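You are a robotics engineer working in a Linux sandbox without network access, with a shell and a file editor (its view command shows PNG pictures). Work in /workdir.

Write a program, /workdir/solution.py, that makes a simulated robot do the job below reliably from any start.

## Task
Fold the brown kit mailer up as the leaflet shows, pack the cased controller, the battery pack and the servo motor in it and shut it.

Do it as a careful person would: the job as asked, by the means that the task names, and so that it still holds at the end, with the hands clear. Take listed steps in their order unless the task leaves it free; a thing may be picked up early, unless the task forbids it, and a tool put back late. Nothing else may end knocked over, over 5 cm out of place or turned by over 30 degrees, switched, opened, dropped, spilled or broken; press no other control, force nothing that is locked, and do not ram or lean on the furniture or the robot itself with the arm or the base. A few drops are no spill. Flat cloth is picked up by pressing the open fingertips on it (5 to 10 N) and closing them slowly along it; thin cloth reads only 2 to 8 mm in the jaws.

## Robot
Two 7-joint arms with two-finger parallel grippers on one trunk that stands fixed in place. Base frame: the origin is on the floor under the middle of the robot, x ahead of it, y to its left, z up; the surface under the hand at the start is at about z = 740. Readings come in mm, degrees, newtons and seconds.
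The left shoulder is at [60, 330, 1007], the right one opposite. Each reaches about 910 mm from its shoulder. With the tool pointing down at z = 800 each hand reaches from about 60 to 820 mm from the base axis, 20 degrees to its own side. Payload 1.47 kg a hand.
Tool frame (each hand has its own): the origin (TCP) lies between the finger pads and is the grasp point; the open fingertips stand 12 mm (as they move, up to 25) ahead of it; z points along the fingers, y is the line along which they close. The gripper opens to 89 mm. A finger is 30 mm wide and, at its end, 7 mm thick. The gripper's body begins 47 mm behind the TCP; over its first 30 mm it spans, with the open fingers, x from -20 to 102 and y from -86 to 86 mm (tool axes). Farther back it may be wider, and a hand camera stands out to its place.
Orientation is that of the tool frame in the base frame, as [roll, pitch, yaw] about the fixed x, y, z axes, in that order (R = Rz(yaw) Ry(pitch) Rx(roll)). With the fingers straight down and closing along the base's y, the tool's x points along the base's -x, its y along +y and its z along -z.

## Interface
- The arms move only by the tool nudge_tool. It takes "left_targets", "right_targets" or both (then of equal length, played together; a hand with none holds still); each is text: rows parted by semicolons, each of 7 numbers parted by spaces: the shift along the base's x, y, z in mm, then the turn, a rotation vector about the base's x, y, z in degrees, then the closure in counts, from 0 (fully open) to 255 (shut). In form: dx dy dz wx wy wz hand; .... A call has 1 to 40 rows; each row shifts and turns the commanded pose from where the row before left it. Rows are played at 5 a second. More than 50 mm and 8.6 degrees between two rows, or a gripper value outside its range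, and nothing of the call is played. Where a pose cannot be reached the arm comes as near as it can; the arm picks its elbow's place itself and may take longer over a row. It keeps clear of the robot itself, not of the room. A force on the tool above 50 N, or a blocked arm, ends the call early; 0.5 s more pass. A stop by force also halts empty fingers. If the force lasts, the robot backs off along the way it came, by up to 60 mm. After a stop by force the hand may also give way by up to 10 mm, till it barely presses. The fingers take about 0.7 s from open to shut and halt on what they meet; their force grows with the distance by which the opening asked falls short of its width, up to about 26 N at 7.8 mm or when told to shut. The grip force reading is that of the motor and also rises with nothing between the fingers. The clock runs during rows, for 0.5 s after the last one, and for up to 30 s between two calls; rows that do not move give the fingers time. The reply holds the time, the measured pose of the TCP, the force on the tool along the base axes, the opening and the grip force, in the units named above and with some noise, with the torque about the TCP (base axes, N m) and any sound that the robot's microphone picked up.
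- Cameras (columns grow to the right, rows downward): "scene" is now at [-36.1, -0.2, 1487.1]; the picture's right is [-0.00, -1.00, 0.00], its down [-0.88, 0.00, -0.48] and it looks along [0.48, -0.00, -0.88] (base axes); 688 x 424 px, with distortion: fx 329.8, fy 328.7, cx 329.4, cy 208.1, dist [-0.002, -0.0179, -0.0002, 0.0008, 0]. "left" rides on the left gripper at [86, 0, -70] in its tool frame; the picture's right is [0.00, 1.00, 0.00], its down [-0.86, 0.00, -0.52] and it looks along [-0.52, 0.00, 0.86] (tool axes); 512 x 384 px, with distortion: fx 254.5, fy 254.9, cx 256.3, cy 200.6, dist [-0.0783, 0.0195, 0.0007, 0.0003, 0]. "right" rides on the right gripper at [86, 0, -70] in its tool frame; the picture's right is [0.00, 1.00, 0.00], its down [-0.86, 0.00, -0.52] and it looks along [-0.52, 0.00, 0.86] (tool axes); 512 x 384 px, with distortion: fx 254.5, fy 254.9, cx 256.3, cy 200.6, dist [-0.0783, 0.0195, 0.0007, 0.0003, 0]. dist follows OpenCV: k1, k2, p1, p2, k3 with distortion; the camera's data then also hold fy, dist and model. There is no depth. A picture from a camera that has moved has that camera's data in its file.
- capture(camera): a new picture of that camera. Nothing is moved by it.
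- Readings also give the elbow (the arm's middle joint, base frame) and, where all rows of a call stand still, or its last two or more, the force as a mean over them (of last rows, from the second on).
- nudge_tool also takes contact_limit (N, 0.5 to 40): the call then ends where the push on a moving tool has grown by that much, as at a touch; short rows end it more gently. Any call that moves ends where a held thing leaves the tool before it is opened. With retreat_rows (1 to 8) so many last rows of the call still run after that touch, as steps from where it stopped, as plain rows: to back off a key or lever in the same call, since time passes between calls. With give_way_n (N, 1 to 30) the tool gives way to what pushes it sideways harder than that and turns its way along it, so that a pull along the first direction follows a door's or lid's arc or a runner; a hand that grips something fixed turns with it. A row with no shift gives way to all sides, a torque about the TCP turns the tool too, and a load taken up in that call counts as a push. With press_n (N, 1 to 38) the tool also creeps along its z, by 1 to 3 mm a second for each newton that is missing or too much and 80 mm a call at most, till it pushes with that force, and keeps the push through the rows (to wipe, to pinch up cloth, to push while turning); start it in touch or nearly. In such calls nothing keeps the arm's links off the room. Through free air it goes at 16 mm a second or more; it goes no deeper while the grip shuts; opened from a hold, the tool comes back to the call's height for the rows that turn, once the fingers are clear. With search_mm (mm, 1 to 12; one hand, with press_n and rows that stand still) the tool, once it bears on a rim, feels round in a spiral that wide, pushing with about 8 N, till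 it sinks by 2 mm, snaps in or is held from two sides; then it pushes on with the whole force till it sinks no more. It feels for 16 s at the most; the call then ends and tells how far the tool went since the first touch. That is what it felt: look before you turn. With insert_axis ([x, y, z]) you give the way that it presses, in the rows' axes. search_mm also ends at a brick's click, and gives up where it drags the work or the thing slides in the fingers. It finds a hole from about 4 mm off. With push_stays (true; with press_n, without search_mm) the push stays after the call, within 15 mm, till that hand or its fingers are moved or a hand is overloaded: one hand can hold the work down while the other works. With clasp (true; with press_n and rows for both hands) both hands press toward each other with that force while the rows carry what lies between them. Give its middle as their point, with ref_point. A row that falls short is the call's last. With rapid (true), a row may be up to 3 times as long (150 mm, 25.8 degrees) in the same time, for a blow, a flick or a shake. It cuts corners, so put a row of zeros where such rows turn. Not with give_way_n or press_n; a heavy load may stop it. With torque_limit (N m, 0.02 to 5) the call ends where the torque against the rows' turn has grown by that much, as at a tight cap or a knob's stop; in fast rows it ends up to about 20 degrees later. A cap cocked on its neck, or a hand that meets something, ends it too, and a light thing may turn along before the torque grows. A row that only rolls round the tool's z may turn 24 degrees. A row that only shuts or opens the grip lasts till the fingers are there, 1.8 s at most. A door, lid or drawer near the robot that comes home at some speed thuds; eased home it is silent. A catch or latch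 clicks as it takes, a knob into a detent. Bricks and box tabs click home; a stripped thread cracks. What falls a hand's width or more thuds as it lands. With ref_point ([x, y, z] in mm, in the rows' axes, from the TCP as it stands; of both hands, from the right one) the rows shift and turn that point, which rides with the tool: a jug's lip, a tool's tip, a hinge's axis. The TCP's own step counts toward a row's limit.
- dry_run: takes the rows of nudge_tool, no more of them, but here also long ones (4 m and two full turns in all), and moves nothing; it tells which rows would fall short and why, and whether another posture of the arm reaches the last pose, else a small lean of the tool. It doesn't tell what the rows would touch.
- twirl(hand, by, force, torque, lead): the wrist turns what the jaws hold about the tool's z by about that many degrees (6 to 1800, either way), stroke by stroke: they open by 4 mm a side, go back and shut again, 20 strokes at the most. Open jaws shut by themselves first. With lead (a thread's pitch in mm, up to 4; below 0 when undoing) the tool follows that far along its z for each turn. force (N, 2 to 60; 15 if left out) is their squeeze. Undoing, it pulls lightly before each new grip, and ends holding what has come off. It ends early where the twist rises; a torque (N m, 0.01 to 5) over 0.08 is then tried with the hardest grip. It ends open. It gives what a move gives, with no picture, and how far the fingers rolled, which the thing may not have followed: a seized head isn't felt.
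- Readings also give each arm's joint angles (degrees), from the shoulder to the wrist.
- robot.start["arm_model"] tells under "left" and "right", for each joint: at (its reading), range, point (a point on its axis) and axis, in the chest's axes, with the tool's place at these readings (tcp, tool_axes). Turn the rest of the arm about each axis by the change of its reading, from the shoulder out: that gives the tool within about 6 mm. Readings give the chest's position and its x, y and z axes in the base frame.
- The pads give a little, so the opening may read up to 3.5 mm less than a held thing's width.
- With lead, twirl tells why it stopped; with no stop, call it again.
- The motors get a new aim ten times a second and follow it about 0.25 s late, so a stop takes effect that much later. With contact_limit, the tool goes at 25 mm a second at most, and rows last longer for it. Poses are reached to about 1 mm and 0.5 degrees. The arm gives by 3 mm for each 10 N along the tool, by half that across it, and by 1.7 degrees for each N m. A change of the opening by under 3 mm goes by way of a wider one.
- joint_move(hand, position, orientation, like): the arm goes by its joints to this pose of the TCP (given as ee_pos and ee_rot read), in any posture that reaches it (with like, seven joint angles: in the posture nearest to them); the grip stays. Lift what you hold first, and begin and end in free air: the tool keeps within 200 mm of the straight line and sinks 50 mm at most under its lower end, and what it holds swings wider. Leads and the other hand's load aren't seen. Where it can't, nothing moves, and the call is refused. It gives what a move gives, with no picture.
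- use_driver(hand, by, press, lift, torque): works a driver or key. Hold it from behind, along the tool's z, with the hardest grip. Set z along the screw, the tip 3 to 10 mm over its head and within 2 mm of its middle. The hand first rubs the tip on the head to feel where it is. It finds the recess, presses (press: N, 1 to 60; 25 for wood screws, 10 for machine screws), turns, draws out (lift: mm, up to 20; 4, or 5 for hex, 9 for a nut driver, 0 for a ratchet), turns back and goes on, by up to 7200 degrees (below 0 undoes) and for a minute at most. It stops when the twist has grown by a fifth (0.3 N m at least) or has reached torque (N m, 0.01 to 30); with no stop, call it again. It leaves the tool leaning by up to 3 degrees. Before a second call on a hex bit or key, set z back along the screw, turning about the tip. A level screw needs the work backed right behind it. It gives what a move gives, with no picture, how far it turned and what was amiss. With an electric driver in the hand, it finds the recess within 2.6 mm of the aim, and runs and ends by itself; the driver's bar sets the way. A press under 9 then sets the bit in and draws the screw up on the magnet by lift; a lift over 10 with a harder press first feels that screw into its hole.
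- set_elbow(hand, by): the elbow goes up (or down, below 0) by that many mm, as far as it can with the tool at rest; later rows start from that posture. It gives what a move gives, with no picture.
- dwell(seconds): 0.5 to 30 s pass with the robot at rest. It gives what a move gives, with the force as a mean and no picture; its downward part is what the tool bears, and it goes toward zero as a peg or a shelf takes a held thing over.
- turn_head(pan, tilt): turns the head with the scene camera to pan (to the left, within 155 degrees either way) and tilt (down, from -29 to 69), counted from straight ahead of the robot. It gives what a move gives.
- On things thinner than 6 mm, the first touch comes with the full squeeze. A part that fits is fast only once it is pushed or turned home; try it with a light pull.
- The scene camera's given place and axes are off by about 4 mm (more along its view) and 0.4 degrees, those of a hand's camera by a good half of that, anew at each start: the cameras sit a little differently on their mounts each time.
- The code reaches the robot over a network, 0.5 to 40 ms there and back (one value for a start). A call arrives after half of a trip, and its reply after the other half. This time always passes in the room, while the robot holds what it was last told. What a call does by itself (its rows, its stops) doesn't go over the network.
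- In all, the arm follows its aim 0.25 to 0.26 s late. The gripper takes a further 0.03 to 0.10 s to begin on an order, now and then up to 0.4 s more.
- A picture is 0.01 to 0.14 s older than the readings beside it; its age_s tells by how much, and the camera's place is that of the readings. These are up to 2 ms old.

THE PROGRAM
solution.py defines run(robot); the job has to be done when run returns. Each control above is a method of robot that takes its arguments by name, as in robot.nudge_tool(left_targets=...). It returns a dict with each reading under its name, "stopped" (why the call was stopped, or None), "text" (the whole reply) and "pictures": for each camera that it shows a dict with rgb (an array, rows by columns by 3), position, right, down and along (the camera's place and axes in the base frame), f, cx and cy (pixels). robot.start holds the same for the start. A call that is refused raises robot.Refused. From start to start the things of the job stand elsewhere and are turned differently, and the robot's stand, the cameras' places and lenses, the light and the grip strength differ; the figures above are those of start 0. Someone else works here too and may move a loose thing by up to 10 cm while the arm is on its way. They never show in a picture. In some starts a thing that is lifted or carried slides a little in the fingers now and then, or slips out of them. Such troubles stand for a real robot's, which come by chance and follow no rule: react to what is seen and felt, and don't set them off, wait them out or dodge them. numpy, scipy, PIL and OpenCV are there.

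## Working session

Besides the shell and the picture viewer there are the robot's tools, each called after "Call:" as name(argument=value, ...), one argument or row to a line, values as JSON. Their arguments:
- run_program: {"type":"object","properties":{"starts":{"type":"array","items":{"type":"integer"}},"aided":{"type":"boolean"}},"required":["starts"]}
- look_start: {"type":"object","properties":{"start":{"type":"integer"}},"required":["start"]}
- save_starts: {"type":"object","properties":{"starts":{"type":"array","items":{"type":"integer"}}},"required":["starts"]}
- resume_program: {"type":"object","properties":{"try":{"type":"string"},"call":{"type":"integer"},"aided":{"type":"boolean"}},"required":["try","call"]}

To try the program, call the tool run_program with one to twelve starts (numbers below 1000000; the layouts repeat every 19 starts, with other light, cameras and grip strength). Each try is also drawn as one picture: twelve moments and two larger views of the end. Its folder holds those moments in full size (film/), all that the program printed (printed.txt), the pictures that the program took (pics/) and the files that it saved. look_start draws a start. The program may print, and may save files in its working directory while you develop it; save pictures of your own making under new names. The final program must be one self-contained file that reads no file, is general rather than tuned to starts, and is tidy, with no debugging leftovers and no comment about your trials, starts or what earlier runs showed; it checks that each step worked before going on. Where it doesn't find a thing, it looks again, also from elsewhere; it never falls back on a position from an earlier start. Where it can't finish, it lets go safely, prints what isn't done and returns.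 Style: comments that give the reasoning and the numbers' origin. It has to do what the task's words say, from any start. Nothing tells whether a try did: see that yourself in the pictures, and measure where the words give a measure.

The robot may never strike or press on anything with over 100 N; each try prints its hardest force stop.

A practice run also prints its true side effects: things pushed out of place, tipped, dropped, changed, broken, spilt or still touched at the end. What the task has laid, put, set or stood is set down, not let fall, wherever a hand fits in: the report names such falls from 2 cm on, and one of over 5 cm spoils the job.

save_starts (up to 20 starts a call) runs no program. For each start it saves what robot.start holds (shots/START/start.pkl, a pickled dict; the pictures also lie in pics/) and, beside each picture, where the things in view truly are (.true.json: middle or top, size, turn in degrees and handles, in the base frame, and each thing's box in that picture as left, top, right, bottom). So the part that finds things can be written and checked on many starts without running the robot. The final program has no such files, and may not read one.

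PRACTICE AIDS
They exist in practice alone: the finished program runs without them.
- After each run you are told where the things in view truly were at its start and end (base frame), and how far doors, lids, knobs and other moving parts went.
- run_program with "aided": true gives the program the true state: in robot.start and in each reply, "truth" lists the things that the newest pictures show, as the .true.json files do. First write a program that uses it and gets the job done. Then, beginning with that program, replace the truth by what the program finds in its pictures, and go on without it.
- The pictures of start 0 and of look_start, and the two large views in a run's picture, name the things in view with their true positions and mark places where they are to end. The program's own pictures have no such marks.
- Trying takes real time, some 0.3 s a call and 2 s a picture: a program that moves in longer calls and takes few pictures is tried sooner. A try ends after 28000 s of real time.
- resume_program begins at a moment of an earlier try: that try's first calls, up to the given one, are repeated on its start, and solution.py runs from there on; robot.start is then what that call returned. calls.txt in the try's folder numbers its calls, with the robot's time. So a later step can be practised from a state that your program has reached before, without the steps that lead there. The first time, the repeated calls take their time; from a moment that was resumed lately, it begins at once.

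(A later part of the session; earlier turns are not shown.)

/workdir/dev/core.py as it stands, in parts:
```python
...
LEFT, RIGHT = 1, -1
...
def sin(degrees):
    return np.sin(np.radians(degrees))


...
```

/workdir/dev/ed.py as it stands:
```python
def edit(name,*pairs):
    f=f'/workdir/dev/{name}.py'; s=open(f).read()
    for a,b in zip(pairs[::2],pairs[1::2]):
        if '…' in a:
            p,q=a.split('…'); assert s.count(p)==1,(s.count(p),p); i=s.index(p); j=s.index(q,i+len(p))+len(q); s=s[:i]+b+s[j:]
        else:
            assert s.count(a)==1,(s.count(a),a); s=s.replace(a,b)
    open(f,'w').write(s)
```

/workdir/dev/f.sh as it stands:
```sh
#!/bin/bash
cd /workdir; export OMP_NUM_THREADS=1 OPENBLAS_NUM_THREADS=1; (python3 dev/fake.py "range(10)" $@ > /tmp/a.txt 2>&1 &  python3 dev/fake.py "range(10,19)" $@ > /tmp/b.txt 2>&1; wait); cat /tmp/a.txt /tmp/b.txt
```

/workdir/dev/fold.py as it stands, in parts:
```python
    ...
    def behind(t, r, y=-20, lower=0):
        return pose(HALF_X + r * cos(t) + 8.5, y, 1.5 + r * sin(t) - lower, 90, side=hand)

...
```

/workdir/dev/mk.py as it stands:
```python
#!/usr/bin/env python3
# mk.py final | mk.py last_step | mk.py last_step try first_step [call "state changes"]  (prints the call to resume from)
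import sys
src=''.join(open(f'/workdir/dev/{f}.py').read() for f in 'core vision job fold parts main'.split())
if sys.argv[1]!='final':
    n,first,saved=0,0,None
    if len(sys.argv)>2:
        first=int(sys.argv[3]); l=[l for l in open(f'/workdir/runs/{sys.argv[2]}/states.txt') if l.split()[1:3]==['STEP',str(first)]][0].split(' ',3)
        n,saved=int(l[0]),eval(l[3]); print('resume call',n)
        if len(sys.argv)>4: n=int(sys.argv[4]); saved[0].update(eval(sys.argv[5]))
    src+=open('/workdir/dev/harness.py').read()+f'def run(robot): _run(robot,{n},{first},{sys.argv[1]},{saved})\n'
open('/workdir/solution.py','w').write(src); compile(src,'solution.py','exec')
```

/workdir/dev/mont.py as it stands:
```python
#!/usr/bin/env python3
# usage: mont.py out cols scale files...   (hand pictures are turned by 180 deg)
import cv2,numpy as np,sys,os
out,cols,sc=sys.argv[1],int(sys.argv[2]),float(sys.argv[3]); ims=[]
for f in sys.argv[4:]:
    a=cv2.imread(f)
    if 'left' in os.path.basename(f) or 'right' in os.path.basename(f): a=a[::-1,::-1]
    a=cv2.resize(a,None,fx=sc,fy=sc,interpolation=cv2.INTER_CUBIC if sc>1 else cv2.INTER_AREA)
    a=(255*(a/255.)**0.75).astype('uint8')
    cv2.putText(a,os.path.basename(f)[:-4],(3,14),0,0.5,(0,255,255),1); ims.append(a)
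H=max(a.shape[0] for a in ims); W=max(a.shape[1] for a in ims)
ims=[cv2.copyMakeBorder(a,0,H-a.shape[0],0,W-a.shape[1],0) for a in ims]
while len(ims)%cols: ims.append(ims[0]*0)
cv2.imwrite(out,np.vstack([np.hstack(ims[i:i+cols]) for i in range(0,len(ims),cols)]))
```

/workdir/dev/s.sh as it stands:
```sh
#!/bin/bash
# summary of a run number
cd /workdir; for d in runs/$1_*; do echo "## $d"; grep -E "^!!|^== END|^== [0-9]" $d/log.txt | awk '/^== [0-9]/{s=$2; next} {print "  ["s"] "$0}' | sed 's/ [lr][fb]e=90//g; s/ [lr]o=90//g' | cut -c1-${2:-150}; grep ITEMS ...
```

```bash
cd /workdir; python3 - <<'E'
import sys; sys.path.insert(0,'dev')
from ed import edit
edit('fold','''    """The hand to whose side the lid points: the arms do not cross if that one works behind."""
    return LEFT if job.state["y"] + 600 * sin(job.state["yaw"]) > 0 else RIGHT''',
'''    """The hand toward which the lid is turned, as the shoulders see it: the arms do not cross
    if that one works behind."""
    return LEFT if job.state["yaw"] > job.state["y"] / 20 else RIGHT''')
E
dev/f.sh 2 4 | cut -c1-130; dev/mk.py 99
```

```text
0 clear 30 wr6-plug raise_lid:127 | J7 162 bring:32 | J6 17 fold_front_wall:97 
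1 clear 30 plug-wr6 raise_lid:127 | J7 157 fold_back_wall:150 | J6 17 fold_front_wall:97 
2 clear 30 plug-wr6 raise_lid:127 | J7 154 fold_back_wall:150 | J6 19 hold_down:16 
3 clear 30 plug-wr6 raise_lid:127 | J7 162 fold_back_wall:150 | J6 12 fold_front_wall:97 
4 clear 30 plug-wr6 raise_lid:127 | J7 158 fold_back_wall:150 | J6 14 fold_front_wall:97 
5 clear 30 wr6-plug raise_lid:127 | J7 155 fold_back_wall:150 | J6 13 fold_front_wall:97 
6 clear 30 plug-wr6 raise_lid:127 | J7 157 fold_back_wall:150 | J6 15 fold_front_wall:97 
7 clear 30 wr6-plug raise_lid:127 | J7 155 fold_back_wall:150 | J6 13 fold_front_wall:97 
8 clear 30 plug-wr6 raise_lid:127 | J7 160 fold_back_wall:150 | J6 11 fold_front_wall:97 
9 clear 30 wr6-plug raise_lid:127 | J7 164 bring:29 | J6 20 hold_down:16 
10 clear 30 plug-wr6 raise_lid:127 | J7 163 fold_back_wall:150 | J6 13 fold_front_wall:97 
11 clear 30 wr6-plug raise_lid:127 | J7 157 fold_back_wall:150 | J6 15 fold_front_wall:97 
12 clear 30 plug-wr6 raise_lid:127 | J7 156 fold_back_wall:150 | J6 12 fold_front_wall:97 
13 clear 30 wr6-plug raise_lid:127 | J7 157 fold_back_wall:150 | J6 11 fold_front_wall:97 
14 clear 16 wr6-elbow lift_edge:49 | J7 150 bring:32 | J6 26 hold_down:16 
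15 clear 30 plug-wr6 raise_lid:127 | J7 164 fold_back_wall:150 | J6 15 fold_front_wall:97 | IK 0.023 fold_front_wall:96
16 clear 30 wr6-plug raise_lid:127 | J7 149 bring:32 | J6 18 fold_front_wall:97 
17 clear 30 wr6-plug raise_lid:127 | J7 158 fold_back_wall:150 | J6 15 fold_front_wall:97 
18 clear 30 plug-wr6 raise_lid:127 | J7 161 fold_back_wall:150 | J6 12 fold_front_wall:97 
```

Call:
run_program(
  starts=[0,14,1,2,3,4,5,6],
  aided=true,
)

```text
start 0: the program ran to its end; ended at 912 s after 408 calls; force stops 0; side effects: none; picture: runs/055_start0/film.png
truly, at the start (base frame, mm): brown kit mailer middle [328.0, 77.0, 741.0], turned -92.0 degrees; cased controller middle [285.0, -394.0, 749.0], turned 126.0 degrees; brown kit mailer inside top [332.0, 76.0, 743.0], turned -92.0 degrees; battery pack middle [404.0, 343.0, 748.0], turned -171.0 degrees; servo motor middle [507.0, 344.0, 750.0], turned -96.0 degrees; brown kit mailer right back ear middle [411.0, -51.0, 742.0], turned to 0.0 degrees (shut 90.0, open 0.0); brown kit mailer right lid wing middle [500.0, -45.0, 741.0], turned to 0.0 degrees (shut 90.0, open 0.0); brown kit mailer right outer wall middle [323.0, -59.0, 742.0], turned to 0.0 degrees (shut 90.0, open 0.0); brown kit mailer right wall top middle [322.0, -95.0, 742.0], turned to 0.0 degrees (shut 90.0, open 0.0); brown kit mailer right inner wall middle [321.0, -130.0, 742.0], turned to 0.0 degrees (shut 90.0, open 0.0); brown kit mailer left inner wall middle [335.0, 284.0, 742.0], turned to 0.0 degrees (shut 90.0, open 0.0); brown kit mailer left wall top middle [333.0, 248.0, 742.0], turned to 0.0 degrees (shut 90.0, open 0.0); brown kit mailer lid middle [504.0, 71.0, 741.0], turned to -0.0 degrees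 (shut 90.0, open 0.0); brown kit mailer back wall middle [417.0, 74.0, 741.0], turned to -0.0 degrees (shut 90.0, open 0.0); brown kit mailer left outer wall middle [332.0, 213.0, 741.0], turned to 0.0 degrees (shut 90.0, open 0.0); brown kit mailer left back ear middle [419.0, 199.0, 741.0], turned to 0.0 degrees (shut 90.0, open 0.0)
truly, at the end (base frame, mm): brown kit mailer middle [439.0, 1.0, 741.0], turned -90.0 degrees; cased controller middle [436.0, -59.0, 752.0], turned 0.0 degrees; brown kit mailer inside top [443.0, 1.0, 743.0], turned -90.0 degrees; battery pack middle [435.0, 60.0, 751.0], turned -1.0 degrees; servo motor middle [436.0, -1.0, 753.0], turned 0.0 degrees; brown kit mailer left lid wing middle [478.0, 94.0, 862.0], turned to 87.3 degrees (shut 90.0, open 0.0); brown kit mailer right lid wing middle [478.0, -91.0, 862.0], turned to 89.1 degrees (shut 90.0, open 0.0); brown kit mailer tuck flap middle [485.0, 1.0, 938.0], turned to 44.1 degrees (shut 90.0, open 0.0); brown kit mailer left wall top middle [438.0, 101.0, 807.0], turned to 83.6 degrees (shut 90.0, open 0.0); brown kit mailer right wall top middle [439.0, -99.0, 807.0], turned to 82.2 degrees (shut 90.0, open 0.0); brown kit mailer lid middle [502.0, 1.0, 861.0], turned to 1.4 degrees (shut 90.0, open 0.0); brown kit mailer left outer wall middle [438.0, 105.0, 774.0], turned to 89.6 degrees (shut 90.0, open 0.0); brown kit mailer right outer wall middle [439.0, -102.0, 774.0], turned to 89.6 degrees (shut 90.0, open 0.0); brown kit mailer left back ear middle [472.0, 101.0, 774.0], turned to 89.5 degrees (shut 90.0, open 0.0); brown kit mailer right back ear middle [473.0, -99.0, 774.0], turned to 89.5 degrees (shut 90.0, open 0.0); brown kit mailer right inner wall middle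 [439.0, -95.0, 775.0], turned to 97.2 degrees (shut 90.0, open 0.0)
truly, parts that move: brown kit mailer right back ear turns from 90 (shut) to 0 (open) degrees: 0 at the start, -1.3 to 142.7 on the way, 89.5 at the end; brown kit mailer right lid wing turns from 90 (shut) to 0 (open) degrees: 0 at the start, -0.2 to 158.5 on the way, 89.1 at the end; brown kit mailer right outer wall turns from 90 (shut) to 0 (open) degrees: 0 at the start, -0.1 to 90.4 on the way, 89.6 at the end; brown kit mailer right wall top turns from 90 (shut) to 0 (open) degrees: 0 at the start, 0 to 97.3 on the way, 82.2 at the end; brown kit mailer right inner wall turns from 90 (shut) to 0 (open) degrees: 0 at the start, 0 to 108.8 on the way, 97.2 at the end; brown kit mailer left inner wall turns from 90 (shut) to 0 (open) degrees: 0 at the start, 0 to 109.7 on the way, 95.8 at the end; brown kit mailer left wall top turns from 90 (shut) to 0 (open) degrees: 0 at the start, -0.4 to 99.2 on the way, 83.6 at the end; brown kit mailer lid turns from 90 (shut) to 0 (open) degrees: -0 at the start, -5.2 to 10 on the way, 1.4 at the end

start 14: the program ran to its end; ended at 746 s after 320 calls; force stops 0; side effects: none; picture: runs/055_start14/film.png
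truly, at the start (base frame, mm): brown kit mailer middle [554.0, -21.0, 741.0], turned -99.0 degrees; cased controller middle [591.0, -350.0, 749.0], turned -3.0 degrees; brown kit mailer inside top [558.0, -22.0, 743.0], turned -99.0 degrees; battery pack middle [684.0, 242.0, 748.0], turned 61.0 degrees; servo motor middle [494.0, 297.0, 750.0], turned -145.0 degrees; brown kit mailer left front ear middle [488.0, 117.0, 741.0], turned to -0.0 degrees (shut 90.0, open 0.0); brown kit mailer right front ear middle [447.0, -130.0, 741.0], turned to -0.0 degrees (shut 90.0, open 0.0); brown kit mailer right wall top middle [526.0, -191.0, 741.0], turned to 0.0 degrees (shut 90.0, open 0.0); brown kit mailer right inner wall middle [521.0, -225.0, 741.0], turned to 0.0 degrees (shut 90.0, open 0.0); brown kit mailer right outer wall middle [532.0, -155.0, 741.0], turned to -0.0 degrees (shut 90.0, open 0.0); brown kit mailer left wall top middle [582.0, 149.0, 741.0], turned to 0.0 degrees (shut 90.0, open 0.0); brown kit mailer left inner wall middle [588.0, 183.0, 741.0], turned to 0.0 degrees (shut 90.0, open 0.0); brown kit mailer left outer wall middle [576.0, 113.0, 741.0], turned to -0.0 degrees (shut 90.0, open 0.0); brown kit mailer front wall middle [467.0, -7.0, 741.0], turned to 0.0 degrees (shut 90.0, open 0.0); brown kit mailer right back ear middle [620.0, -159.0, 741.0], turned to 0.0 degrees (shut 90.0, open 0.0); brown kit mailer left back ear middle [661.0, 88.0, 741.0], turned to 0.0 degrees (shut 90.0, open 0.0)
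truly, at the end (base frame, mm): brown kit mailer right wall top middle [430.0, -100.0, 807.0], turned to 81.7 degrees (shut 90.0, open 0.0); brown kit mailer left wall top middle [433.0, 100.0, 807.0], turned to 82.6 degrees (shut 90.0, open 0.0); brown kit mailer right outer wall middle [430.0, -104.0, 774.0], turned to 89.6 degrees (shut 90.0, open 0.0); brown kit mailer left outer wall middle [433.0, 103.0, 774.0], turned to 89.6 degrees (shut 90.0, open 0.0); brown kit mailer right lid wing middle [431.0, -92.0, 780.0], turned to 90.7 degrees (shut 90.0, open 0.0); brown kit mailer left lid wing middle [434.0, 92.0, 780.0], turned to 89.1 degrees (shut 90.0, open 0.0); brown kit mailer right inner wall middle [430.0, -96.0, 776.0], turned to 97.6 degrees (shut 90.0, open 0.0); brown kit mailer left inner wall middle [433.0, 96.0, 775.0], turned to 96.7 degrees (shut 90.0, open 0.0); brown kit mailer lid middle [432.0, 0.0, 804.0], turned to 91.2 degrees (shut 90.0, open 0.0); brown kit mailer back wall middle [488.0, -1.0, 774.0], turned to 91.2 degrees (shut 90.0, open 0.0); brown kit mailer front wall middle [375.0, 1.0, 774.0], turned to 89.2 degrees (shut 90.0, open 0.0)
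truly, parts that move: brown kit mailer left front ear turns from 90 (shut) to 0 (open) degrees: -0 at the start, -22.8 to 147.8 on the way, 89.5 at the end; brown kit mailer right front ear turns from 90 (shut) to 0 (open) degrees: -0 at the start, -22.8 to 150.7 on the way, 89.5 at the end; brown kit mailer right wall top turns from 90 (shut) to 0 (open) degrees: 0 at the start, 0 to 97.9 on the way, 81.7 at the end; brown kit mailer right inner wall turns from 90 (shut) to 0 (open) degrees: 0 at the start, 0 to 111.1 on the way, 97.6 at the end; brown kit mailer right outer wall turns from 90 (shut) to 0 (open) degrees: -0 at the start, -0 to 90.4 on the way, 89.6 at the end; brown kit mailer left wall top turns from 90 (shut) to 0 (open) degrees: 0 at the start, -0.2 to 98.5 on the way, 82.6 at the end; brown kit mailer left inner wall turns from 90 (shut) to 0 (open) degrees: 0 at the start, 0 to 109.8 on the way, 96.7 at the end; brown kit mailer left outer wall turns from 90 (shut) to 0 (open) degrees: -0 at the start, -0 to 90.4 on the way, 89.6 at the end

start 1: the program ran to its end; ended at 820 s after 379 calls; force stops 0; side effects: none; picture: runs/055_start1/film.png
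truly, at the start (base frame, mm): brown kit mailer middle [374.0, -22.0, 741.0], turned -85.0 degrees; cased controller middle [415.0, -422.0, 749.0], turned -131.0 degrees; brown kit mailer inside top [378.0, -22.0, 743.0], turned -85.0 degrees; battery pack middle [544.0, 235.0, 748.0], turned -180.0 degrees; servo motor middle [409.0, 290.0, 750.0], turned 101.0 degrees; brown kit mailer right wall top middle [388.0, -193.0, 741.0], turned to 0.0 degrees (shut 90.0, open 0.0); brown kit mailer right outer wall middle [385.0, -158.0, 741.0], turned to -0.0 degrees (shut 90.0, open 0.0); brown kit mailer right back ear middle [471.0, -139.0, 741.0], turned to 0.0 degrees (shut 90.0, open 0.0); brown kit mailer right inner wall middle [391.0, -228.0, 741.0], turned to 0.0 degrees (shut 90.0, open 0.0); brown kit mailer left inner wall middle [356.0, 184.0, 741.0], turned to 0.0 degrees (shut 90.0, open 0.0); brown kit mailer left wall top middle [359.0, 149.0, 741.0], turned to 0.0 degrees (shut 90.0, open 0.0); brown kit mailer left back ear middle [450.0, 110.0, 741.0], turned to 0.0 degrees (shut 90.0, open 0.0); brown kit mailer left outer wall middle [362.0, 113.0, 741.0], turned to -0.0 degrees (shut 90.0, open 0.0); brown kit mailer right front ear middle [297.0, -154.0, 741.0], turned to -0.0 degrees (shut 90.0, open 0.0); brown kit mailer left lid wing middle [540.0, 108.0, 741.0], turned to 0.0 degrees (shut 90.0, open 0.0); brown kit mailer right lid wing middle [559.0, -123.0, 741.0], turned to 0.0 degrees (shut 90.0, open 0.0)
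truly, at the end (base frame, mm): brown kit mailer left wall top middle [423.0, 100.0, 807.0], turned to 80.8 degrees (shut 90.0, open 0.0); brown kit mailer right wall top middle [425.0, -101.0, 807.0], turned to 81.5 degrees (shut 90.0, open 0.0); brown kit mailer left outer wall middle [423.0, 103.0, 774.0], turned to 89.6 degrees (shut 90.0, open 0.0); brown kit mailer left lid wing middle [424.0, 92.0, 780.0], turned to 89.1 degrees (shut 90.0, open 0.0); brown kit mailer right outer wall middle [425.0, -104.0, 774.0], turned to 89.6 degrees (shut 90.0, open 0.0); brown kit mailer right lid wing middle [426.0, -93.0, 780.0], turned to 89.1 degrees (shut 90.0, open 0.0); brown kit mailer left inner wall middle [423.0, 96.0, 776.0], turned to 98.4 degrees (shut 90.0, open 0.0); brown kit mailer right inner wall middle [425.0, -97.0, 776.0], turned to 97.8 degrees (shut 90.0, open 0.0); brown kit mailer lid middle [424.0, 0.0, 804.0], turned to 91.2 degrees (shut 90.0, open 0.0); brown kit mailer back wall middle [480.0, 0.0, 774.0], turned to 91.2 degrees (shut 90.0, open 0.0); brown kit mailer front wall middle [367.0, -1.0, 774.0], turned to 89.2 degrees (shut 90.0, open 0.0); leaflet middle [809.0, 1.0, 873.0], turned -86.0 degrees
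truly, parts that move: brown kit mailer right wall top turns from 90 (shut) to 0 (open) degrees: 0 at the start, -0.3 to 94.6 on the way, 81.5 at the end; brown kit mailer right outer wall turns from 90 (shut) to 0 (open) degrees: -0 at the start, -0.1 to 90.4 on the way, 89.6 at the end; brown kit mailer right back ear turns from 90 (shut) to 0 (open) degrees: 0 at the start, -8.8 to 142.4 on the way, 89.5 at the end; brown kit mailer right inner wall turns from 90 (shut) to 0 (open) degrees: 0 at the start, 0 to 110.5 on the way, 97.8 at the end; brown kit mailer left inner wall turns from 90 (shut) to 0 (open) degrees: 0 at the start, 0 to 110.8 on the way, 98.4 at the end; brown kit mailer left wall top turns from 90 (shut) to 0 (open) degrees: 0 at the start, 0 to 98.6 on the way, 80.8 at the end; brown kit mailer left back ear turns from 90 (shut) to 0 (open) degrees: 0 at the start, -1.2 to 140.2 on the way, 89.5 at the end; brown kit mailer left outer wall turns from 90 (shut) to 0 (open) degrees: -0 at the start, -0 to 90.4 on the way, 89.6 at the end

start 2: the program ran to its end; ended at 770 s after 329 calls; force stops 0; side effects: none; picture: runs/055_start2/film.png
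truly, at the start (base frame, mm): brown kit mailer middle [444.0, 98.0, 741.0], turned -75.0 degrees; cased controller middle [663.0, -156.0, 749.0], turned -108.0 degrees; brown kit mailer inside top [448.0, 99.0, 743.0], turned -75.0 degrees; battery pack middle [457.0, 410.0, 748.0], turned -47.0 degrees; servo motor middle [593.0, 462.0, 750.0], turned 133.0 degrees; brown kit mailer left inner wall middle [390.0, 298.0, 741.0], turned to 0.0 degrees (shut 90.0, open 0.0); brown kit mailer left wall top middle [399.0, 264.0, 741.0], turned to 0.0 degrees (shut 90.0, open 0.0); brown kit mailer left outer wall middle [408.0, 229.0, 741.0], turned to -0.0 degrees (shut 90.0, open 0.0); brown kit mailer right outer wall middle [480.0, -33.0, 741.0], turned to -0.0 degrees (shut 90.0, open 0.0); brown kit mailer left back ear middle [496.0, 242.0, 741.0], turned to 0.0 degrees (shut 90.0, open 0.0); brown kit mailer right wall top middle [489.0, -68.0, 741.0], turned to 0.0 degrees (shut 90.0, open 0.0); brown kit mailer right back ear middle [561.0, 0.0, 741.0], turned to 0.0 degrees (shut 90.0, open 0.0); brown kit mailer right inner wall middle [498.0, -102.0, 741.0], turned to 0.0 degrees (shut 90.0, open 0.0); brown kit mailer right front ear middle [392.0, -45.0, 741.0], turned to -0.0 degrees (shut 90.0, open 0.0); brown kit mailer left front ear middle [327.0, 196.0, 741.0], turned to -0.0 degrees (shut 90.0, open 0.0); brown kit mailer back wall middle [530.0, 122.0, 741.0], turned to -0.0 degrees (shut 90.0, open 0.0)
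truly, at the end (base frame, mm): brown kit mailer left wall top middle [427.0, 104.0, 807.0], turned to 81.4 degrees (shut 90.0, open 0.0); brown kit mailer right wall top middle [426.0, -96.0, 807.0], turned to 81.7 degrees (shut 90.0, open 0.0); brown kit mailer left outer wall middle [427.0, 107.0, 774.0], turned to 89.6 degrees (shut 90.0, open 0.0); brown kit mailer right outer wall middle [426.0, -100.0, 774.0], turned to 89.6 degrees (shut 90.0, open 0.0); brown kit mailer right lid wing middle [428.0, -88.0, 780.0], turned to 89.5 degrees (shut 90.0, open 0.0); brown kit mailer left inner wall middle [427.0, 100.0, 776.0], turned to 97.9 degrees (shut 90.0, open 0.0); brown kit mailer right inner wall middle [426.0, -92.0, 776.0], turned to 97.6 degrees (shut 90.0, open 0.0); brown kit mailer lid middle [427.0, 4.0, 804.0], turned to 91.2 degrees (shut 90.0, open 0.0); brown kit mailer back wall middle [482.0, 4.0, 774.0], turned to 91.2 degrees (shut 90.0, open 0.0); brown kit mailer front wall middle [370.0, 4.0, 774.0], turned to 89.2 degrees (shut 90.0, open 0.0); leaflet middle [868.0, 158.0, 873.0], turned -89.0 degrees
truly, parts that move: brown kit mailer left inner wall turns from 90 (shut) to 0 (open) degrees: 0 at the start, 0 to 109.5 on the way, 97.9 at the end; brown kit mailer left wall top turns from 90 (shut) to 0 (open) degrees: 0 at the start, 0 to 99.2 on the way, 81.4 at the end; brown kit mailer left outer wall turns from 90 (shut) to 0 (open) degrees: -0 at the start, -0 to 90.4 on the way, 89.6 at the end; brown kit mailer right outer wall turns from 90 (shut) to 0 (open) degrees: -0 at the start, -0 to 90.4 on the way, 89.6 at the end; brown kit mailer left back ear turns from 90 (shut) to 0 (open) degrees: 0 at the start, -1.2 to 143.3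 on the way, 89.5 at the end; brown kit mailer right wall top turns from 90 (shut) to 0 (open) degrees: 0 at the start, -0.3 to 92.7 on the way, 81.7 at the end; brown kit mailer right back ear turns from 90 (shut) to 0 (open) degrees: 0 at the start, -7.8 to 141.1 on the way, 89.5 at the end; brown kit mailer right inner wall turns from 90 (shut) to 0 (open) degrees: 0 at the start, 0 to 109.5 on the way, 97.6 at the end

start 3: the program ran to its end; ended at 934 s after 418 calls; force stops 0; side effects: none; picture: runs/055_start3/film.png
truly, at the start (base frame, mm): brown kit mailer middle [382.0, -105.0, 741.0], turned -62.0 degrees; cased controller middle [378.0, -387.0, 749.0], turned 69.0 degrees; brown kit mailer inside top [386.0, -103.0, 743.0], turned -62.0 degrees; battery pack middle [405.0, 164.0, 748.0], turned -37.0 degrees; servo motor middle [304.0, 238.0, 750.0], turned 60.0 degrees; brown kit mailer left lid wing middle [484.0, 80.0, 741.0], turned to 0.0 degrees (shut 90.0, open 0.0); brown kit mailer tuck flap middle [612.0, 16.0, 741.0], turned to -0.0 degrees (shut 90.0, open 0.0); brown kit mailer right outer wall middle [445.0, -225.0, 741.0], turned to -0.0 degrees (shut 90.0, open 0.0); brown kit mailer right front ear middle [363.0, -256.0, 741.0], turned to -0.0 degrees (shut 90.0, open 0.0); brown kit mailer right wall top middle [462.0, -257.0, 741.0], turned to 0.0 degrees (shut 90.0, open 0.0); brown kit mailer left back ear middle [402.0, 47.0, 741.0], turned to 0.0 degrees (shut 90.0, open 0.0); brown kit mailer right inner wall middle [479.0, -288.0, 741.0], turned to 0.0 degrees (shut 90.0, open 0.0); brown kit mailer lid middle [538.0, -23.0, 741.0], turned to -0.0 degrees (shut 90.0, open 0.0); brown kit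 mailer right back ear middle [518.0, -175.0, 741.0], turned to 0.0 degrees (shut 90.0, open 0.0); brown kit mailer front wall middle [304.0, -146.0, 741.0], turned to 0.0 degrees (shut 90.0, open 0.0); brown kit mailer back wall middle [461.0, -63.0, 741.0], turned to -0.0 degrees (shut 90.0, open 0.0)
truly, at the end (base frame, mm): brown kit mailer middle [438.0, 1.0, 741.0], turned -90.0 degrees; cased controller middle [436.0, -59.0, 752.0], turned -1.0 degrees; brown kit mailer inside top [442.0, 1.0, 743.0], turned -90.0 degrees; battery pack middle [439.0, 55.0, 751.0], turned 179.0 degrees; servo motor middle [435.0, -3.0, 753.0], turned 178.0 degrees; brown kit mailer left lid wing middle [477.0, 94.0, 862.0], turned to 86.8 degrees (shut 90.0, open 0.0); brown kit mailer right lid wing middle [476.0, -92.0, 862.0], turned to 88.5 degrees (shut 90.0, open 0.0); brown kit mailer tuck flap middle [483.0, 1.0, 937.0], turned to 45.5 degrees (shut 90.0, open 0.0); brown kit mailer left wall top middle [438.0, 101.0, 807.0], turned to 82.6 degrees (shut 90.0, open 0.0); brown kit mailer right wall top middle [438.0, -100.0, 807.0], turned to 82.5 degrees (shut 90.0, open 0.0); brown kit mailer lid middle [501.0, 1.0, 861.0], turned to 1.4 degrees (shut 90.0, open 0.0); brown kit mailer left outer wall middle [438.0, 104.0, 774.0], turned to 89.6 degrees (shut 90.0, open 0.0); brown kit mailer left back ear middle [471.0, 101.0, 774.0], turned to 89.5 degrees (shut 90.0, open 0.0); brown kit mailer right outer wall middle [438.0, -103.0, 774.0], turned to 89.6 degrees (shut 90.0, open 0.0); brown kit mailer left inner wall middle [438.0, 97.0, 775.0], turned to 96.7 degrees (shut 90.0, open 0.0); brown kit mailer right back ear middle [471.0, -99.0, 774.0], turned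 to 89.5 degrees (shut 90.0, open 0.0)
truly, parts that move: brown kit mailer left lid wing turns from 90 (shut) to 0 (open) degrees: 0 at the start, 0 to 160.7 on the way, 86.8 at the end; brown kit mailer tuck flap turns from 90 (shut) to 0 (open) degrees: -0 at the start, -2.3 to 81.6 on the way, 45.5 at the end; brown kit mailer right outer wall turns from 90 (shut) to 0 (open) degrees: -0 at the start, -0 to 90.4 on the way, 89.6 at the end; brown kit mailer right front ear turns from 90 (shut) to 0 (open) degrees: -0 at the start, -23.9 to 148.4 on the way, 89.5 at the end; brown kit mailer right wall top turns from 90 (shut) to 0 (open) degrees: 0 at the start, -0.3 to 94 on the way, 82.5 at the end; brown kit mailer left back ear turns from 90 (shut) to 0 (open) degrees: 0 at the start, -1.1 to 143.2 on the way, 89.5 at the end; brown kit mailer right inner wall turns from 90 (shut) to 0 (open) degrees: 0 at the start, 0 to 109.4 on the way, 96.9 at the end; brown kit mailer lid turns from 90 (shut) to 0 (open) degrees: -0 at the start, -4.6 to 10.2 on the way, 1.4 at the end

start 4: the program ran to its end; ended at 757 s after 329 calls; force stops 0; side effects: none; picture: runs/055_start4/film.png
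truly, at the start (base frame, mm): brown kit mailer middle [370.0, -93.0, 741.0], turned -84.0 degrees; cased controller middle [609.0, -283.0, 749.0], turned 131.0 degrees; brown kit mailer inside top [374.0, -93.0, 743.0], turned -84.0 degrees; battery pack middle [473.0, 210.0, 748.0], turned 20.0 degrees; servo motor middle [570.0, 176.0, 750.0], turned -122.0 degrees; brown kit mailer right lid wing middle [558.0, -189.0, 741.0], turned to 0.0 degrees (shut 90.0, open 0.0); brown kit mailer right back ear middle [471.0, -208.0, 741.0], turned to 0.0 degrees (shut 90.0, open 0.0); brown kit mailer right wall top middle [389.0, -264.0, 741.0], turned to 0.0 degrees (shut 90.0, open 0.0); brown kit mailer right outer wall middle [385.0, -228.0, 741.0], turned to -0.0 degrees (shut 90.0, open 0.0); brown kit mailer lid middle [545.0, -73.0, 741.0], turned to -0.0 degrees (shut 90.0, open 0.0); brown kit mailer right inner wall middle [393.0, -299.0, 741.0], turned to 0.0 degrees (shut 90.0, open 0.0); brown kit mailer back wall middle [458.0, -83.0, 741.0], turned to -0.0 degrees (shut 90.0, open 0.0); brown kit mailer tuck flap middle [628.0, -64.0, 741.0], turned to -0.0 degrees (shut 90.0, open 0.0); brown kit mailer left inner wall middle [346.0, 112.0, 741.0], turned to 0.0 degrees (shut 90.0, open 0.0); brown kit mailer left wall top middle [350.0, 77.0, 741.0], turned to 0.0 degrees (shut 90.0, open 0.0); brown kit mailer left outer wall middle [354.0, 42.0, 741.0], turned to -0.0 degrees (shut 90.0, open 0.0)
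truly, at the end (base frame, mm): brown kit mailer left wall top middle [426.0, 101.0, 807.0], turned to 81.3 degrees (shut 90.0, open 0.0); brown kit mailer right wall top middle [424.0, -99.0, 807.0], turned to 81.5 degrees (shut 90.0, open 0.0); brown kit mailer left outer wall middle [426.0, 105.0, 774.0], turned to 89.6 degrees (shut 90.0, open 0.0); brown kit mailer left lid wing middle [427.0, 93.0, 780.0], turned to 89.1 degrees (shut 90.0, open 0.0); brown kit mailer right outer wall middle [424.0, -102.0, 774.0], turned to 89.6 degrees (shut 90.0, open 0.0); brown kit mailer right lid wing middle [425.0, -91.0, 780.0], turned to 89.1 degrees (shut 90.0, open 0.0); brown kit mailer left inner wall middle [426.0, 97.0, 776.0], turned to 98.0 degrees (shut 90.0, open 0.0); brown kit mailer right inner wall middle [424.0, -95.0, 776.0], turned to 97.8 degrees (shut 90.0, open 0.0); brown kit mailer lid middle [425.0, 1.0, 804.0], turned to 91.2 degrees (shut 90.0, open 0.0); brown kit mailer back wall middle [481.0, 0.0, 774.0], turned to 91.2 degrees (shut 90.0, open 0.0); brown kit mailer front wall middle [368.0, 2.0, 774.0], turned to 89.1 degrees (shut 90.0, open 0.0); leaflet middle [834.0, -148.0, 873.0], turned -93.0 degrees
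truly, parts that move: brown kit mailer right lid wing turns from 90 (shut) to 0 (open) degrees: 0 at the start, -0.4 to 156.5 on the way, 89.1 at the end; brown kit mailer right back ear turns from 90 (shut) to 0 (open) degrees: 0 at the start, -9.5 to 137.3 on the way, 89.5 at the end; brown kit mailer right wall top turns from 90 (shut) to 0 (open) degrees: 0 at the start, -0.3 to 88.9 on the way, 81.5 at the end; brown kit mailer right outer wall turns from 90 (shut) to 0 (open) degrees: -0 at the start, -0 to 90.4 on the way, 89.6 at the end; brown kit mailer lid turns from 90 (shut) to 0 (open) degrees: -0 at the start, -3 to 91.2 on the way, 91.2 at the end; brown kit mailer right inner wall turns from 90 (shut) to 0 (open) degrees: 0 at the start, 0 to 111 on the way, 97.8 at the end; brown kit mailer back wall turns from 90 (shut) to 0 (open) degrees: -0 at the start, -0 to 140.7 on the way, 91.2 at the end; brown kit mailer tuck flap turns from 90 (shut) to 0 (open) degrees: -0 at the start, -1.6 to 116.1 on the way, 88.4 at the end

start 5: the program ran to its end; ended at 783 s after 413 calls; force stops 0; side effects: none; picture: runs/055_start5/film.png
truly, at the start (base frame, mm): brown kit mailer middle [448.0, 43.0, 741.0], turned -107.0 degrees; cased controller middle [507.0, -214.0, 749.0], turned 175.0 degrees; brown kit mailer inside top [452.0, 41.0, 743.0], turned -107.0 degrees; battery pack middle [567.0, 345.0, 748.0], turned -13.0 degrees; servo motor middle [730.0, 190.0, 750.0], turned -4.0 degrees; brown kit mailer right back ear middle [495.0, -103.0, 741.0], turned to 0.0 degrees (shut 90.0, open 0.0); brown kit mailer right outer wall middle [408.0, -87.0, 741.0], turned to -0.0 degrees (shut 90.0, open 0.0); brown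 kit mailer right wall top middle [397.0, -121.0, 741.0], turned to 0.0 degrees (shut 90.0, open 0.0); brown kit mailer right inner wall middle [386.0, -155.0, 741.0], turned to 0.0 degrees (shut 90.0, open 0.0); brown kit mailer back wall middle [533.0, 16.0, 741.0], turned to -0.0 degrees (shut 90.0, open 0.0); brown kit mailer right front ear middle [327.0, -50.0, 741.0], turned to -0.0 degrees (shut 90.0, open 0.0); brown kit mailer right lid wing middle [582.0, -121.0, 741.0], turned to 0.0 degrees (shut 90.0, open 0.0); brown kit mailer left front ear middle [402.0, 188.0, 741.0], turned to -0.0 degrees (shut 90.0, open 0.0); brown kit mailer lid middle [617.0, -10.0, 741.0], turned to -0.0 degrees (shut 90.0, open 0.0); brown kit mailer front wall middle [364.0, 69.0, 741.0], turned to 0.0 degrees (shut 90.0, open 0.0); brown kit mailer left outer wall middle [489.0, 172.0, 741.0], turned to -0.0 degrees (shut 90.0, open 0.0)
truly, at the end (base frame, mm): brown kit mailer middle [442.0, 4.0, 741.0], turned -91.0 degrees; cased controller middle [439.0, -52.0, 752.0], turned -2.0 degrees; brown kit mailer inside top [446.0, 4.0, 743.0], turned -91.0 degrees; battery pack middle [567.0, 345.0, 748.0], turned -13.0 degrees; servo motor middle [599.0, 459.0, 750.0], turned -6.0 degrees; brown kit mailer right lid wing middle [499.0, -113.0, 862.0], turned to -0.2 degrees (shut 90.0, open 0.0); brown kit mailer tuck flap middle [500.0, 3.0, 945.0], turned to 1.5 degrees (shut 90.0, open 0.0); brown kit mailer left lid wing middle [502.0, 119.0, 862.0], turned to -0.2 degrees (shut 90.0, open 0.0); brown kit mailer right wall top middle [441.0, -96.0, 807.0], turned to 80.7 degrees (shut 90.0, open 0.0); brown kit mailer lid middle [500.0, 3.0, 861.0], turned to 1.4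 degrees (shut 90.0, open 0.0); brown kit mailer right outer wall middle [441.0, -100.0, 774.0], turned to 89.6 degrees (shut 90.0, open 0.0); brown kit mailer right inner wall middle [441.0, -93.0, 776.0], turned to 98.6 degrees (shut 90.0, open 0.0); brown kit mailer left wall top middle [443.0, 104.0, 807.0], turned to 84.7 degrees (shut 90.0, open 0.0); brown kit mailer left back ear middle [475.0, 104.0, 773.0], turned to 89.5 degrees (shut 90.0, open 0.0); brown kit mailer left outer wall middle [443.0, 107.0, 774.0], turned to 89.6 degrees (shut 90.0, open 0.0); brown kit mailer left inner wall middle [443.0, 100.0, 775.0], turned to 94.6 degrees (shut 90.0, open 0.0)
truly, parts that move: brown kit mailer right back ear turns from 90 (shut) to 0 (open) degrees: 0 at the start, -1.1 to 139.9 on the way, 89.5 at the end; brown kit mailer right outer wall turns from 90 (shut) to 0 (open) degrees: -0 at the start, -0 to 90.4 on the way, 89.6 at the end; brown kit mailer right wall top turns from 90 (shut) to 0 (open) degrees: 0 at the start, 0 to 89.8 on the way, 80.7 at the end; brown kit mailer right inner wall turns from 90 (shut) to 0 (open) degrees: 0 at the start, 0 to 111.7 on the way, 98.6 at the end; brown kit mailer back wall turns from 90 (shut) to 0 (open) degrees: -0 at the start, -0 to 139.9 on the way, 88.5 at the end; brown kit mailer right front ear turns from 90 (shut) to 0 (open) degrees: -0 at the start, -22.6 to 145.1 on the way, 89.5 at the end; brown kit mailer right lid wing turns from 90 (shut) to 0 (open) degrees: 0 at the start, -0.3 to 9.9 on the way, -0.2 at the end; brown kit mailer left front ear turns from 90 (shut) to 0 (open) degrees: -0 at the start, -22.6 to 149.7 on the way, 89.5 at the end

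start 6: the program ran to its end; ended at 812 s after 368 calls; force stops 0; side effects: none; picture: runs/055_start6/film.png
truly, at the start (base frame, mm): brown kit mailer middle [390.0, -20.0, 741.0], turned -79.0 degrees; cased controller middle [445.0, -531.0, 749.0], turned 175.0 degrees; brown kit mailer inside top [394.0, -19.0, 743.0], turned -79.0 degrees; battery pack middle [462.0, 192.0, 748.0], turned -21.0 degrees; servo motor middle [574.0, 224.0, 750.0], turned 110.0 degrees; brown kit mailer left lid wing middle [542.0, 127.0, 741.0], turned to 0.0 degrees (shut 90.0, open 0.0); brown kit mailer left back ear middle [453.0, 119.0, 741.0], turned to 0.0 degrees (shut 90.0, open 0.0); brown kit mailer right wall top middle [422.0, -189.0, 741.0], turned to 0.0 degrees (shut 90.0, open 0.0); brown kit mailer right inner wall middle [429.0, -223.0, 741.0], turned to 0.0 degrees (shut 90.0, open 0.0); brown kit mailer right outer wall middle [416.0, -154.0, 741.0], turned to -0.0 degrees (shut 90.0, open 0.0); brown kit mailer left inner wall middle [352.0, 184.0, 741.0], turned to 0.0 degrees (shut 90.0, open 0.0); brown kit mailer left wall top middle [358.0, 149.0, 741.0], turned to 0.0 degrees (shut 90.0, open 0.0); brown kit mailer right back ear middle [500.0, -127.0, 741.0], turned to 0.0 degrees (shut 90.0, open 0.0); brown kit mailer left outer wall middle [365.0, 114.0, 741.0], turned to -0.0 degrees (shut 90.0, open 0.0); brown kit mailer right front ear middle [327.0, -159.0, 741.0], turned to -0.0 degrees (shut 90.0, open 0.0); brown kit mailer lid middle [564.0, 13.0, 741.0], turned to -0.0 degrees (shut 90.0, open 0.0)
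truly, at the end (base frame, mm): brown kit mailer left wall top middle [426.0, 100.0, 807.0], turned to 80.5 degrees (shut 90.0, open 0.0); brown kit mailer right wall top middle [420.0, -100.0, 807.0], turned to 81.6 degrees (shut 90.0, open 0.0); brown kit mailer left outer wall middle [426.0, 104.0, 774.0], turned to 89.6 degrees (shut 90.0, open 0.0); brown kit mailer left lid wing middle [427.0, 92.0, 780.0], turned to 89.1 degrees (shut 90.0, open 0.0); brown kit mailer right outer wall middle [419.0, -103.0, 774.0], turned to 89.6 degrees (shut 90.0, open 0.0); brown kit mailer left inner wall middle [426.0, 96.0, 776.0], turned to 98.8 degrees (shut 90.0, open 0.0); brown kit mailer right inner wall middle [420.0, -96.0, 776.0], turned to 97.7 degrees (shut 90.0, open 0.0); brown kit mailer lid middle [423.0, 0.0, 804.0], turned to 91.2 degrees (shut 90.0, open 0.0); brown kit mailer back wall middle [479.0, -2.0, 774.0], turned to 91.2 degrees (shut 90.0, open 0.0); brown kit mailer front wall middle [366.0, 2.0, 774.0], turned to 89.2 degrees (shut 90.0, open 0.0); leaflet middle [815.0, -18.0, 873.0], turned -86.0 degrees
truly, parts that move: brown kit mailer left lid wing turns from 90 (shut) to 0 (open) degrees: 0 at the start, -0.2 to 158.4 on the way, 89.1 at the end; brown kit mailer left back ear turns from 90 (shut) to 0 (open) degrees: 0 at the start, -1.2 to 143.3 on the way, 89.5 at the end; brown kit mailer right wall top turns from 90 (shut) to 0 (open) degrees: 0 at the start, -0.3 to 90 on the way, 81.6 at the end; brown kit mailer right inner wall turns from 90 (shut) to 0 (open) degrees: 0 at the start, 0 to 111.2 on the way, 97.7 at the end; brown kit mailer right outer wall turns from 90 (shut) to 0 (open) degrees: -0 at the start, -0.1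 to 90.3 on the way, 89.6 at the end; brown kit mailer left inner wall turns from 90 (shut) to 0 (open) degrees: 0 at the start, 0 to 110.7 on the way, 98.8 at the end; brown kit mailer left wall top turns from 90 (shut) to 0 (open) degrees: 0 at the start, 0 to 98.4 on the way, 80.5 at the end; brown kit mailer right back ear turns from 90 (shut) to 0 (open) degrees: 0 at the start, -7.4 to 142 on the way, 89.5 at the end
```

```bash
cd /workdir; dev/s.sh 055 130
```

```text
## runs/055_start0
  [2] !! TROUBLE the card's edge has slipped off the finger
  [13] !! TROUBLE the flap crease has sprung back to 0 degrees
  [13] !! TROUBLE the flap crease has sprung back to 0 degrees
  [13] !! TROUBLE the flap crease has sprung back to 0 degrees
  [13] !! TROUBLE the flap crease has sprung back to 5 degrees
  [13] !! TROUBLE the flap crease has sprung back to 0 degrees
  [13] !! GAVE UP fold the tuck flap
ITEMS b(-3 -60 12) y-1 t0 g(-3 59 11) y-1 t0 y(-2 -2 13) y-1 t0
## runs/055_start1
  [2] !! TROUBLE the card's edge has slipped off the finger
  [9] !! TROUBLE the fingers have missed the battery pack
  [14] == END F=89 B=91 lid=91 tk=88 lt=81 li=98 rt=82 ri=98 lw=89 rw=89 box(424 0 741 y1 t0)
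ITEMS b(-0 -63 12) y2 t0 g(-1 57 11) y1 t0 y(-1 -5 13) y-180 t0
## runs/055_start14
  [14] == END F=89 B=91 lid=91 tk=88 lt=83 li=97 rt=82 ri=98 lw=89 rw=91 box(432 0 741 y-1 t0)
ITEMS b(-0 -57 12) y179 t0 g(2 56 11) y179 t0 y(0 -2 13) y-1 t0
## runs/055_start2
  [10] !! TROUBLE the fingers have missed the servo motor
  [14] == END F=89 B=91 lid=91 tk=88 lt=81 li=98 rt=82 ri=98 lw=89 rw=90 box(427 4 741 y0 t0)
ITEMS b(-2 -60 12) y179 t0 g(-5 55 11) y-179 t0 y(-4 -4 13) y-1 t0
## runs/055_start3
  [2] !! TROUBLE the card's edge has slipped off the finger
  [13] !! TROUBLE the flap crease has sprung back to 1 degrees
  [13] !! TROUBLE the flap crease has sprung back to 0 degrees
  [13] !! TROUBLE the flap crease has sprung back to 0 degrees
  [13] !! TROUBLE the flap crease has sprung back to 0 degrees
  [13] !! TROUBLE the flap crease has sprung back to 0 degrees
  [13] !! GAVE UP fold the tuck flap
ITEMS b(-1 -60 12) y-1 t0 g(0 55 11) y179 t0 y(-4 -4 13) y178 t0
## runs/055_start4
  [14] == END F=89 B=91 lid=91 tk=88 lt=81 li=98 rt=82 ri=98 lw=89 rw=89 box(425 1 741 y-1 t0)
ITEMS b(4 -54 12) y-2 t0 g(0 54 11) y-180 t0 y(5 -3 13) y-1 t0
## runs/055_start5
  [6] !! TROUBLE the tabs have not clicked home
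  [9] !! TROUBLE the fingers have missed the battery pack
  [9] !! TROUBLE the fingers have missed the battery pack
  [9] !! TROUBLE the fingers have missed the battery pack
  [9] !! TROUBLE the fingers have missed the battery pack
  [9] !! TROUBLE the fingers have missed the battery pack
  [9] !! GAVE UP pack the battery pack
ITEMS b(-2 -56 12) y-2 t0 g(119 343 8) y-13 t0 y(149 458 10) y-6 t0
## runs/055_start6
  [9] !! TROUBLE the fingers have missed the battery pack
  [14] == END F=89 B=91 lid=91 tk=88 lt=80 li=99 rt=82 ri=98 lw=89 rw=90 box(423 0 741 y-2 t0)
ITEMS b(-1 -60 12) y-2 t0 g(-3 62 11) y178 t0 y(1 -1 13) y178 t0
```

```bash
cd /workdir; for s in 0 1 2 3 4 6 14; do echo "# $s"; awk '/^== 13/{f=1} /^== 14/{f=0} f' runs/055_start$s/log.txt | grep SEEN | head -2| sed 's/ [lr][fb]e=[0-9]*//g; s/ [lr][oti]=[0-9]*//g'; done; for s in 5 1 6; do echo "# $s"; awk '/^== 9/{f=1} /^== 10/{f=0} f' runs/055_start$s/log.txt | head -12 | cut -c1-120; done;  awk '/^== 10/{f=1} /^== 11/{f=0} f' runs/055_start2/log.txt | head -8 | cut -c1-120
```

```text
# 0
310 SEEN F=91 B=89 lw=86 rw=90 box(438.7 0.3 y0.0 t-0) mis0.027 | TRUE F=90 B=91 tk=42 lw=87 rw=89 box(439 0 741 y0 t0)
319 SEEN F=90 B=90 lw=87 rw=90 box(439.4 0.5 y0.0 t-0) mis0.028 | TRUE F=90 B=91 tk=42 lw=87 rw=89 box(439 0 741 y0 t0)
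# 1
363 SEEN F=90 B=89 tk=40 lw=86 rw=90 box(438.9 -0.5 y0.0 t-1) mis0.012 | TRUE F=90 B=90 tk=41 lw=86 rw=89 box(438 0 741 y0 t0)
# 2
313 SEEN F=91 B=89 tk=45 lw=87 rw=89 box(437.5 3.3 y0.2 t-0) mis0.013 | TRUE F=91 B=90 tk=44 lw=88 rw=90 box(437 4 741 y0 t0)
# 3
320 SEEN F=90 B=90 lw=87 rw=89 box(438.1 -1.0 y-0.3 t-1) mis0.014 | TRUE F=90 B=91 tk=38 lw=87 rw=89 box(437 -1 741 y0 t0)
329 SEEN F=90 B=90 lw=87 rw=89 box(438.0 -0.9 y-0.3 t-0) mis0.013 | TRUE F=90 B=91 tk=38 lw=87 rw=89 box(437 -1 741 y0 t0)
# 4
313 SEEN F=91 B=89 tk=42 lw=88 rw=87 box(437.7 0.6 y-0.0 t-0) mis0.015 | TRUE F=90 B=90 tk=42 lw=88 rw=88 box(437 1 741 y0 t0)
# 6
352 SEEN F=91 B=90 tk=38 lw=88 rw=89 box(437.7 1.1 y0.2 t-0) mis0.012 | TRUE F=90 B=91 lid=-1 tk=38 lw=88 rw=90 box(438 0 741 y0 t0)
# 14
304 SEEN F=87 B=92 tk=45 lw=87 rw=90 box(448.7 0.8 y0.0 t-0) mis0.017 | TRUE F=91 B=91 tk=44 lw=87 rw=91 box(447 1 741 y0 t0)
# 5
== 9 pack the battery pack call 255
256 t602 pick_up l(3 2 77) F 
258 t603 pick_up l(3 -3 34) F 
259 t605 pick_up l(4 0 10) F 
261 t606 pick_up l(4 3 80) F 
262 t607 pick_up l(5 3 81) F 
264 t609 pick_up l(2 -2 34) F 
265 t610 pick_up l(6 0 9) F 
267 t611 pick_up l(5 -1 78) F 
268 t613 pick_up l(4 -2 77) F 
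270 t614 pick_up l(5 2 33) F 
271 t616 pick_up l(4 -0 11) F 
# 1
== 9 pack the battery pack call 242
243 t556 pick_up l(4 -1 79) F 
245 t557 pick_up l(4 -0 33) F 
246 t559 pick_up l(5 -1 10) F 
248 t560 pick_up l(4 -1 80) F 
249 t561 pick_up l(4 -0 80) F 
251 t562 pick_up l(4 -0 34) F 
252 t564 pick_up l(6 0 9) F 
254 t565 pick_up l(5 -2 82) F 
255 t566 pick_up l(6 -0 81) F 
257 t568 pick_up l(4 -0 33) F 
258 t569 pick_up l(3 -0 9) F(-1.2 -0.5 -0.4) 
# 6
== 9 pack the battery pack call 220
221 t522 pick_up l(4 -1 80) F 
223 t524 pick_up l(5 -1 35) F 
224 t526 pick_up l(4 0 8) F 
226 t527 pick_up l(2 1 79) F 
227 t530 pick_up l(6 -1 78) F 
229 t534 pick_up l(4 -1 34) F 
230 t536 pick_up l(4 -0 9) F 
232 t537 pick_up l(4 -0 80) F 
233 t542 pick_up l(5 -0 79) F 
235 t546 pick_up l(5 -0 35) F 
236 t548 pick_up l(3 1 8) F 
== 10 pack the servo motor call 236
237 t562 pick_up l(4 3 82) F 
239 t563 pick_up l(5 -2 38) F 
240 t565 pick_up l(3 -0 14) F 
242 t567 pick_up l(4 -0 17) F(0.2 -0.2 2.7) w38.4 
!! TROUBLE the fingers have missed the servo motor
243 t569 let_go l(149 445 106) F 
244 t572 let_go r(19 -194 286) F 
```

```bash
cd /workdir; python3 dev/mont.py /tmp/m.png 3 0.8 runs/055_start5/s257.png runs/055_start5/s260.png runs/055_start1/s247.png runs/055_start6/s225.png runs/055_start2/s238.png runs/055_start2/s241.png; python3 dev/mont.py /tmp/m2.png 3 0.8 runs/055_start0/s308.png runs/055_start0/s309.png runs/055_start0/s310.png runs/055_start3/s318.png runs/055_start3/s319.png runs/055_start3/s320.png
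```

```text
(no output)
```

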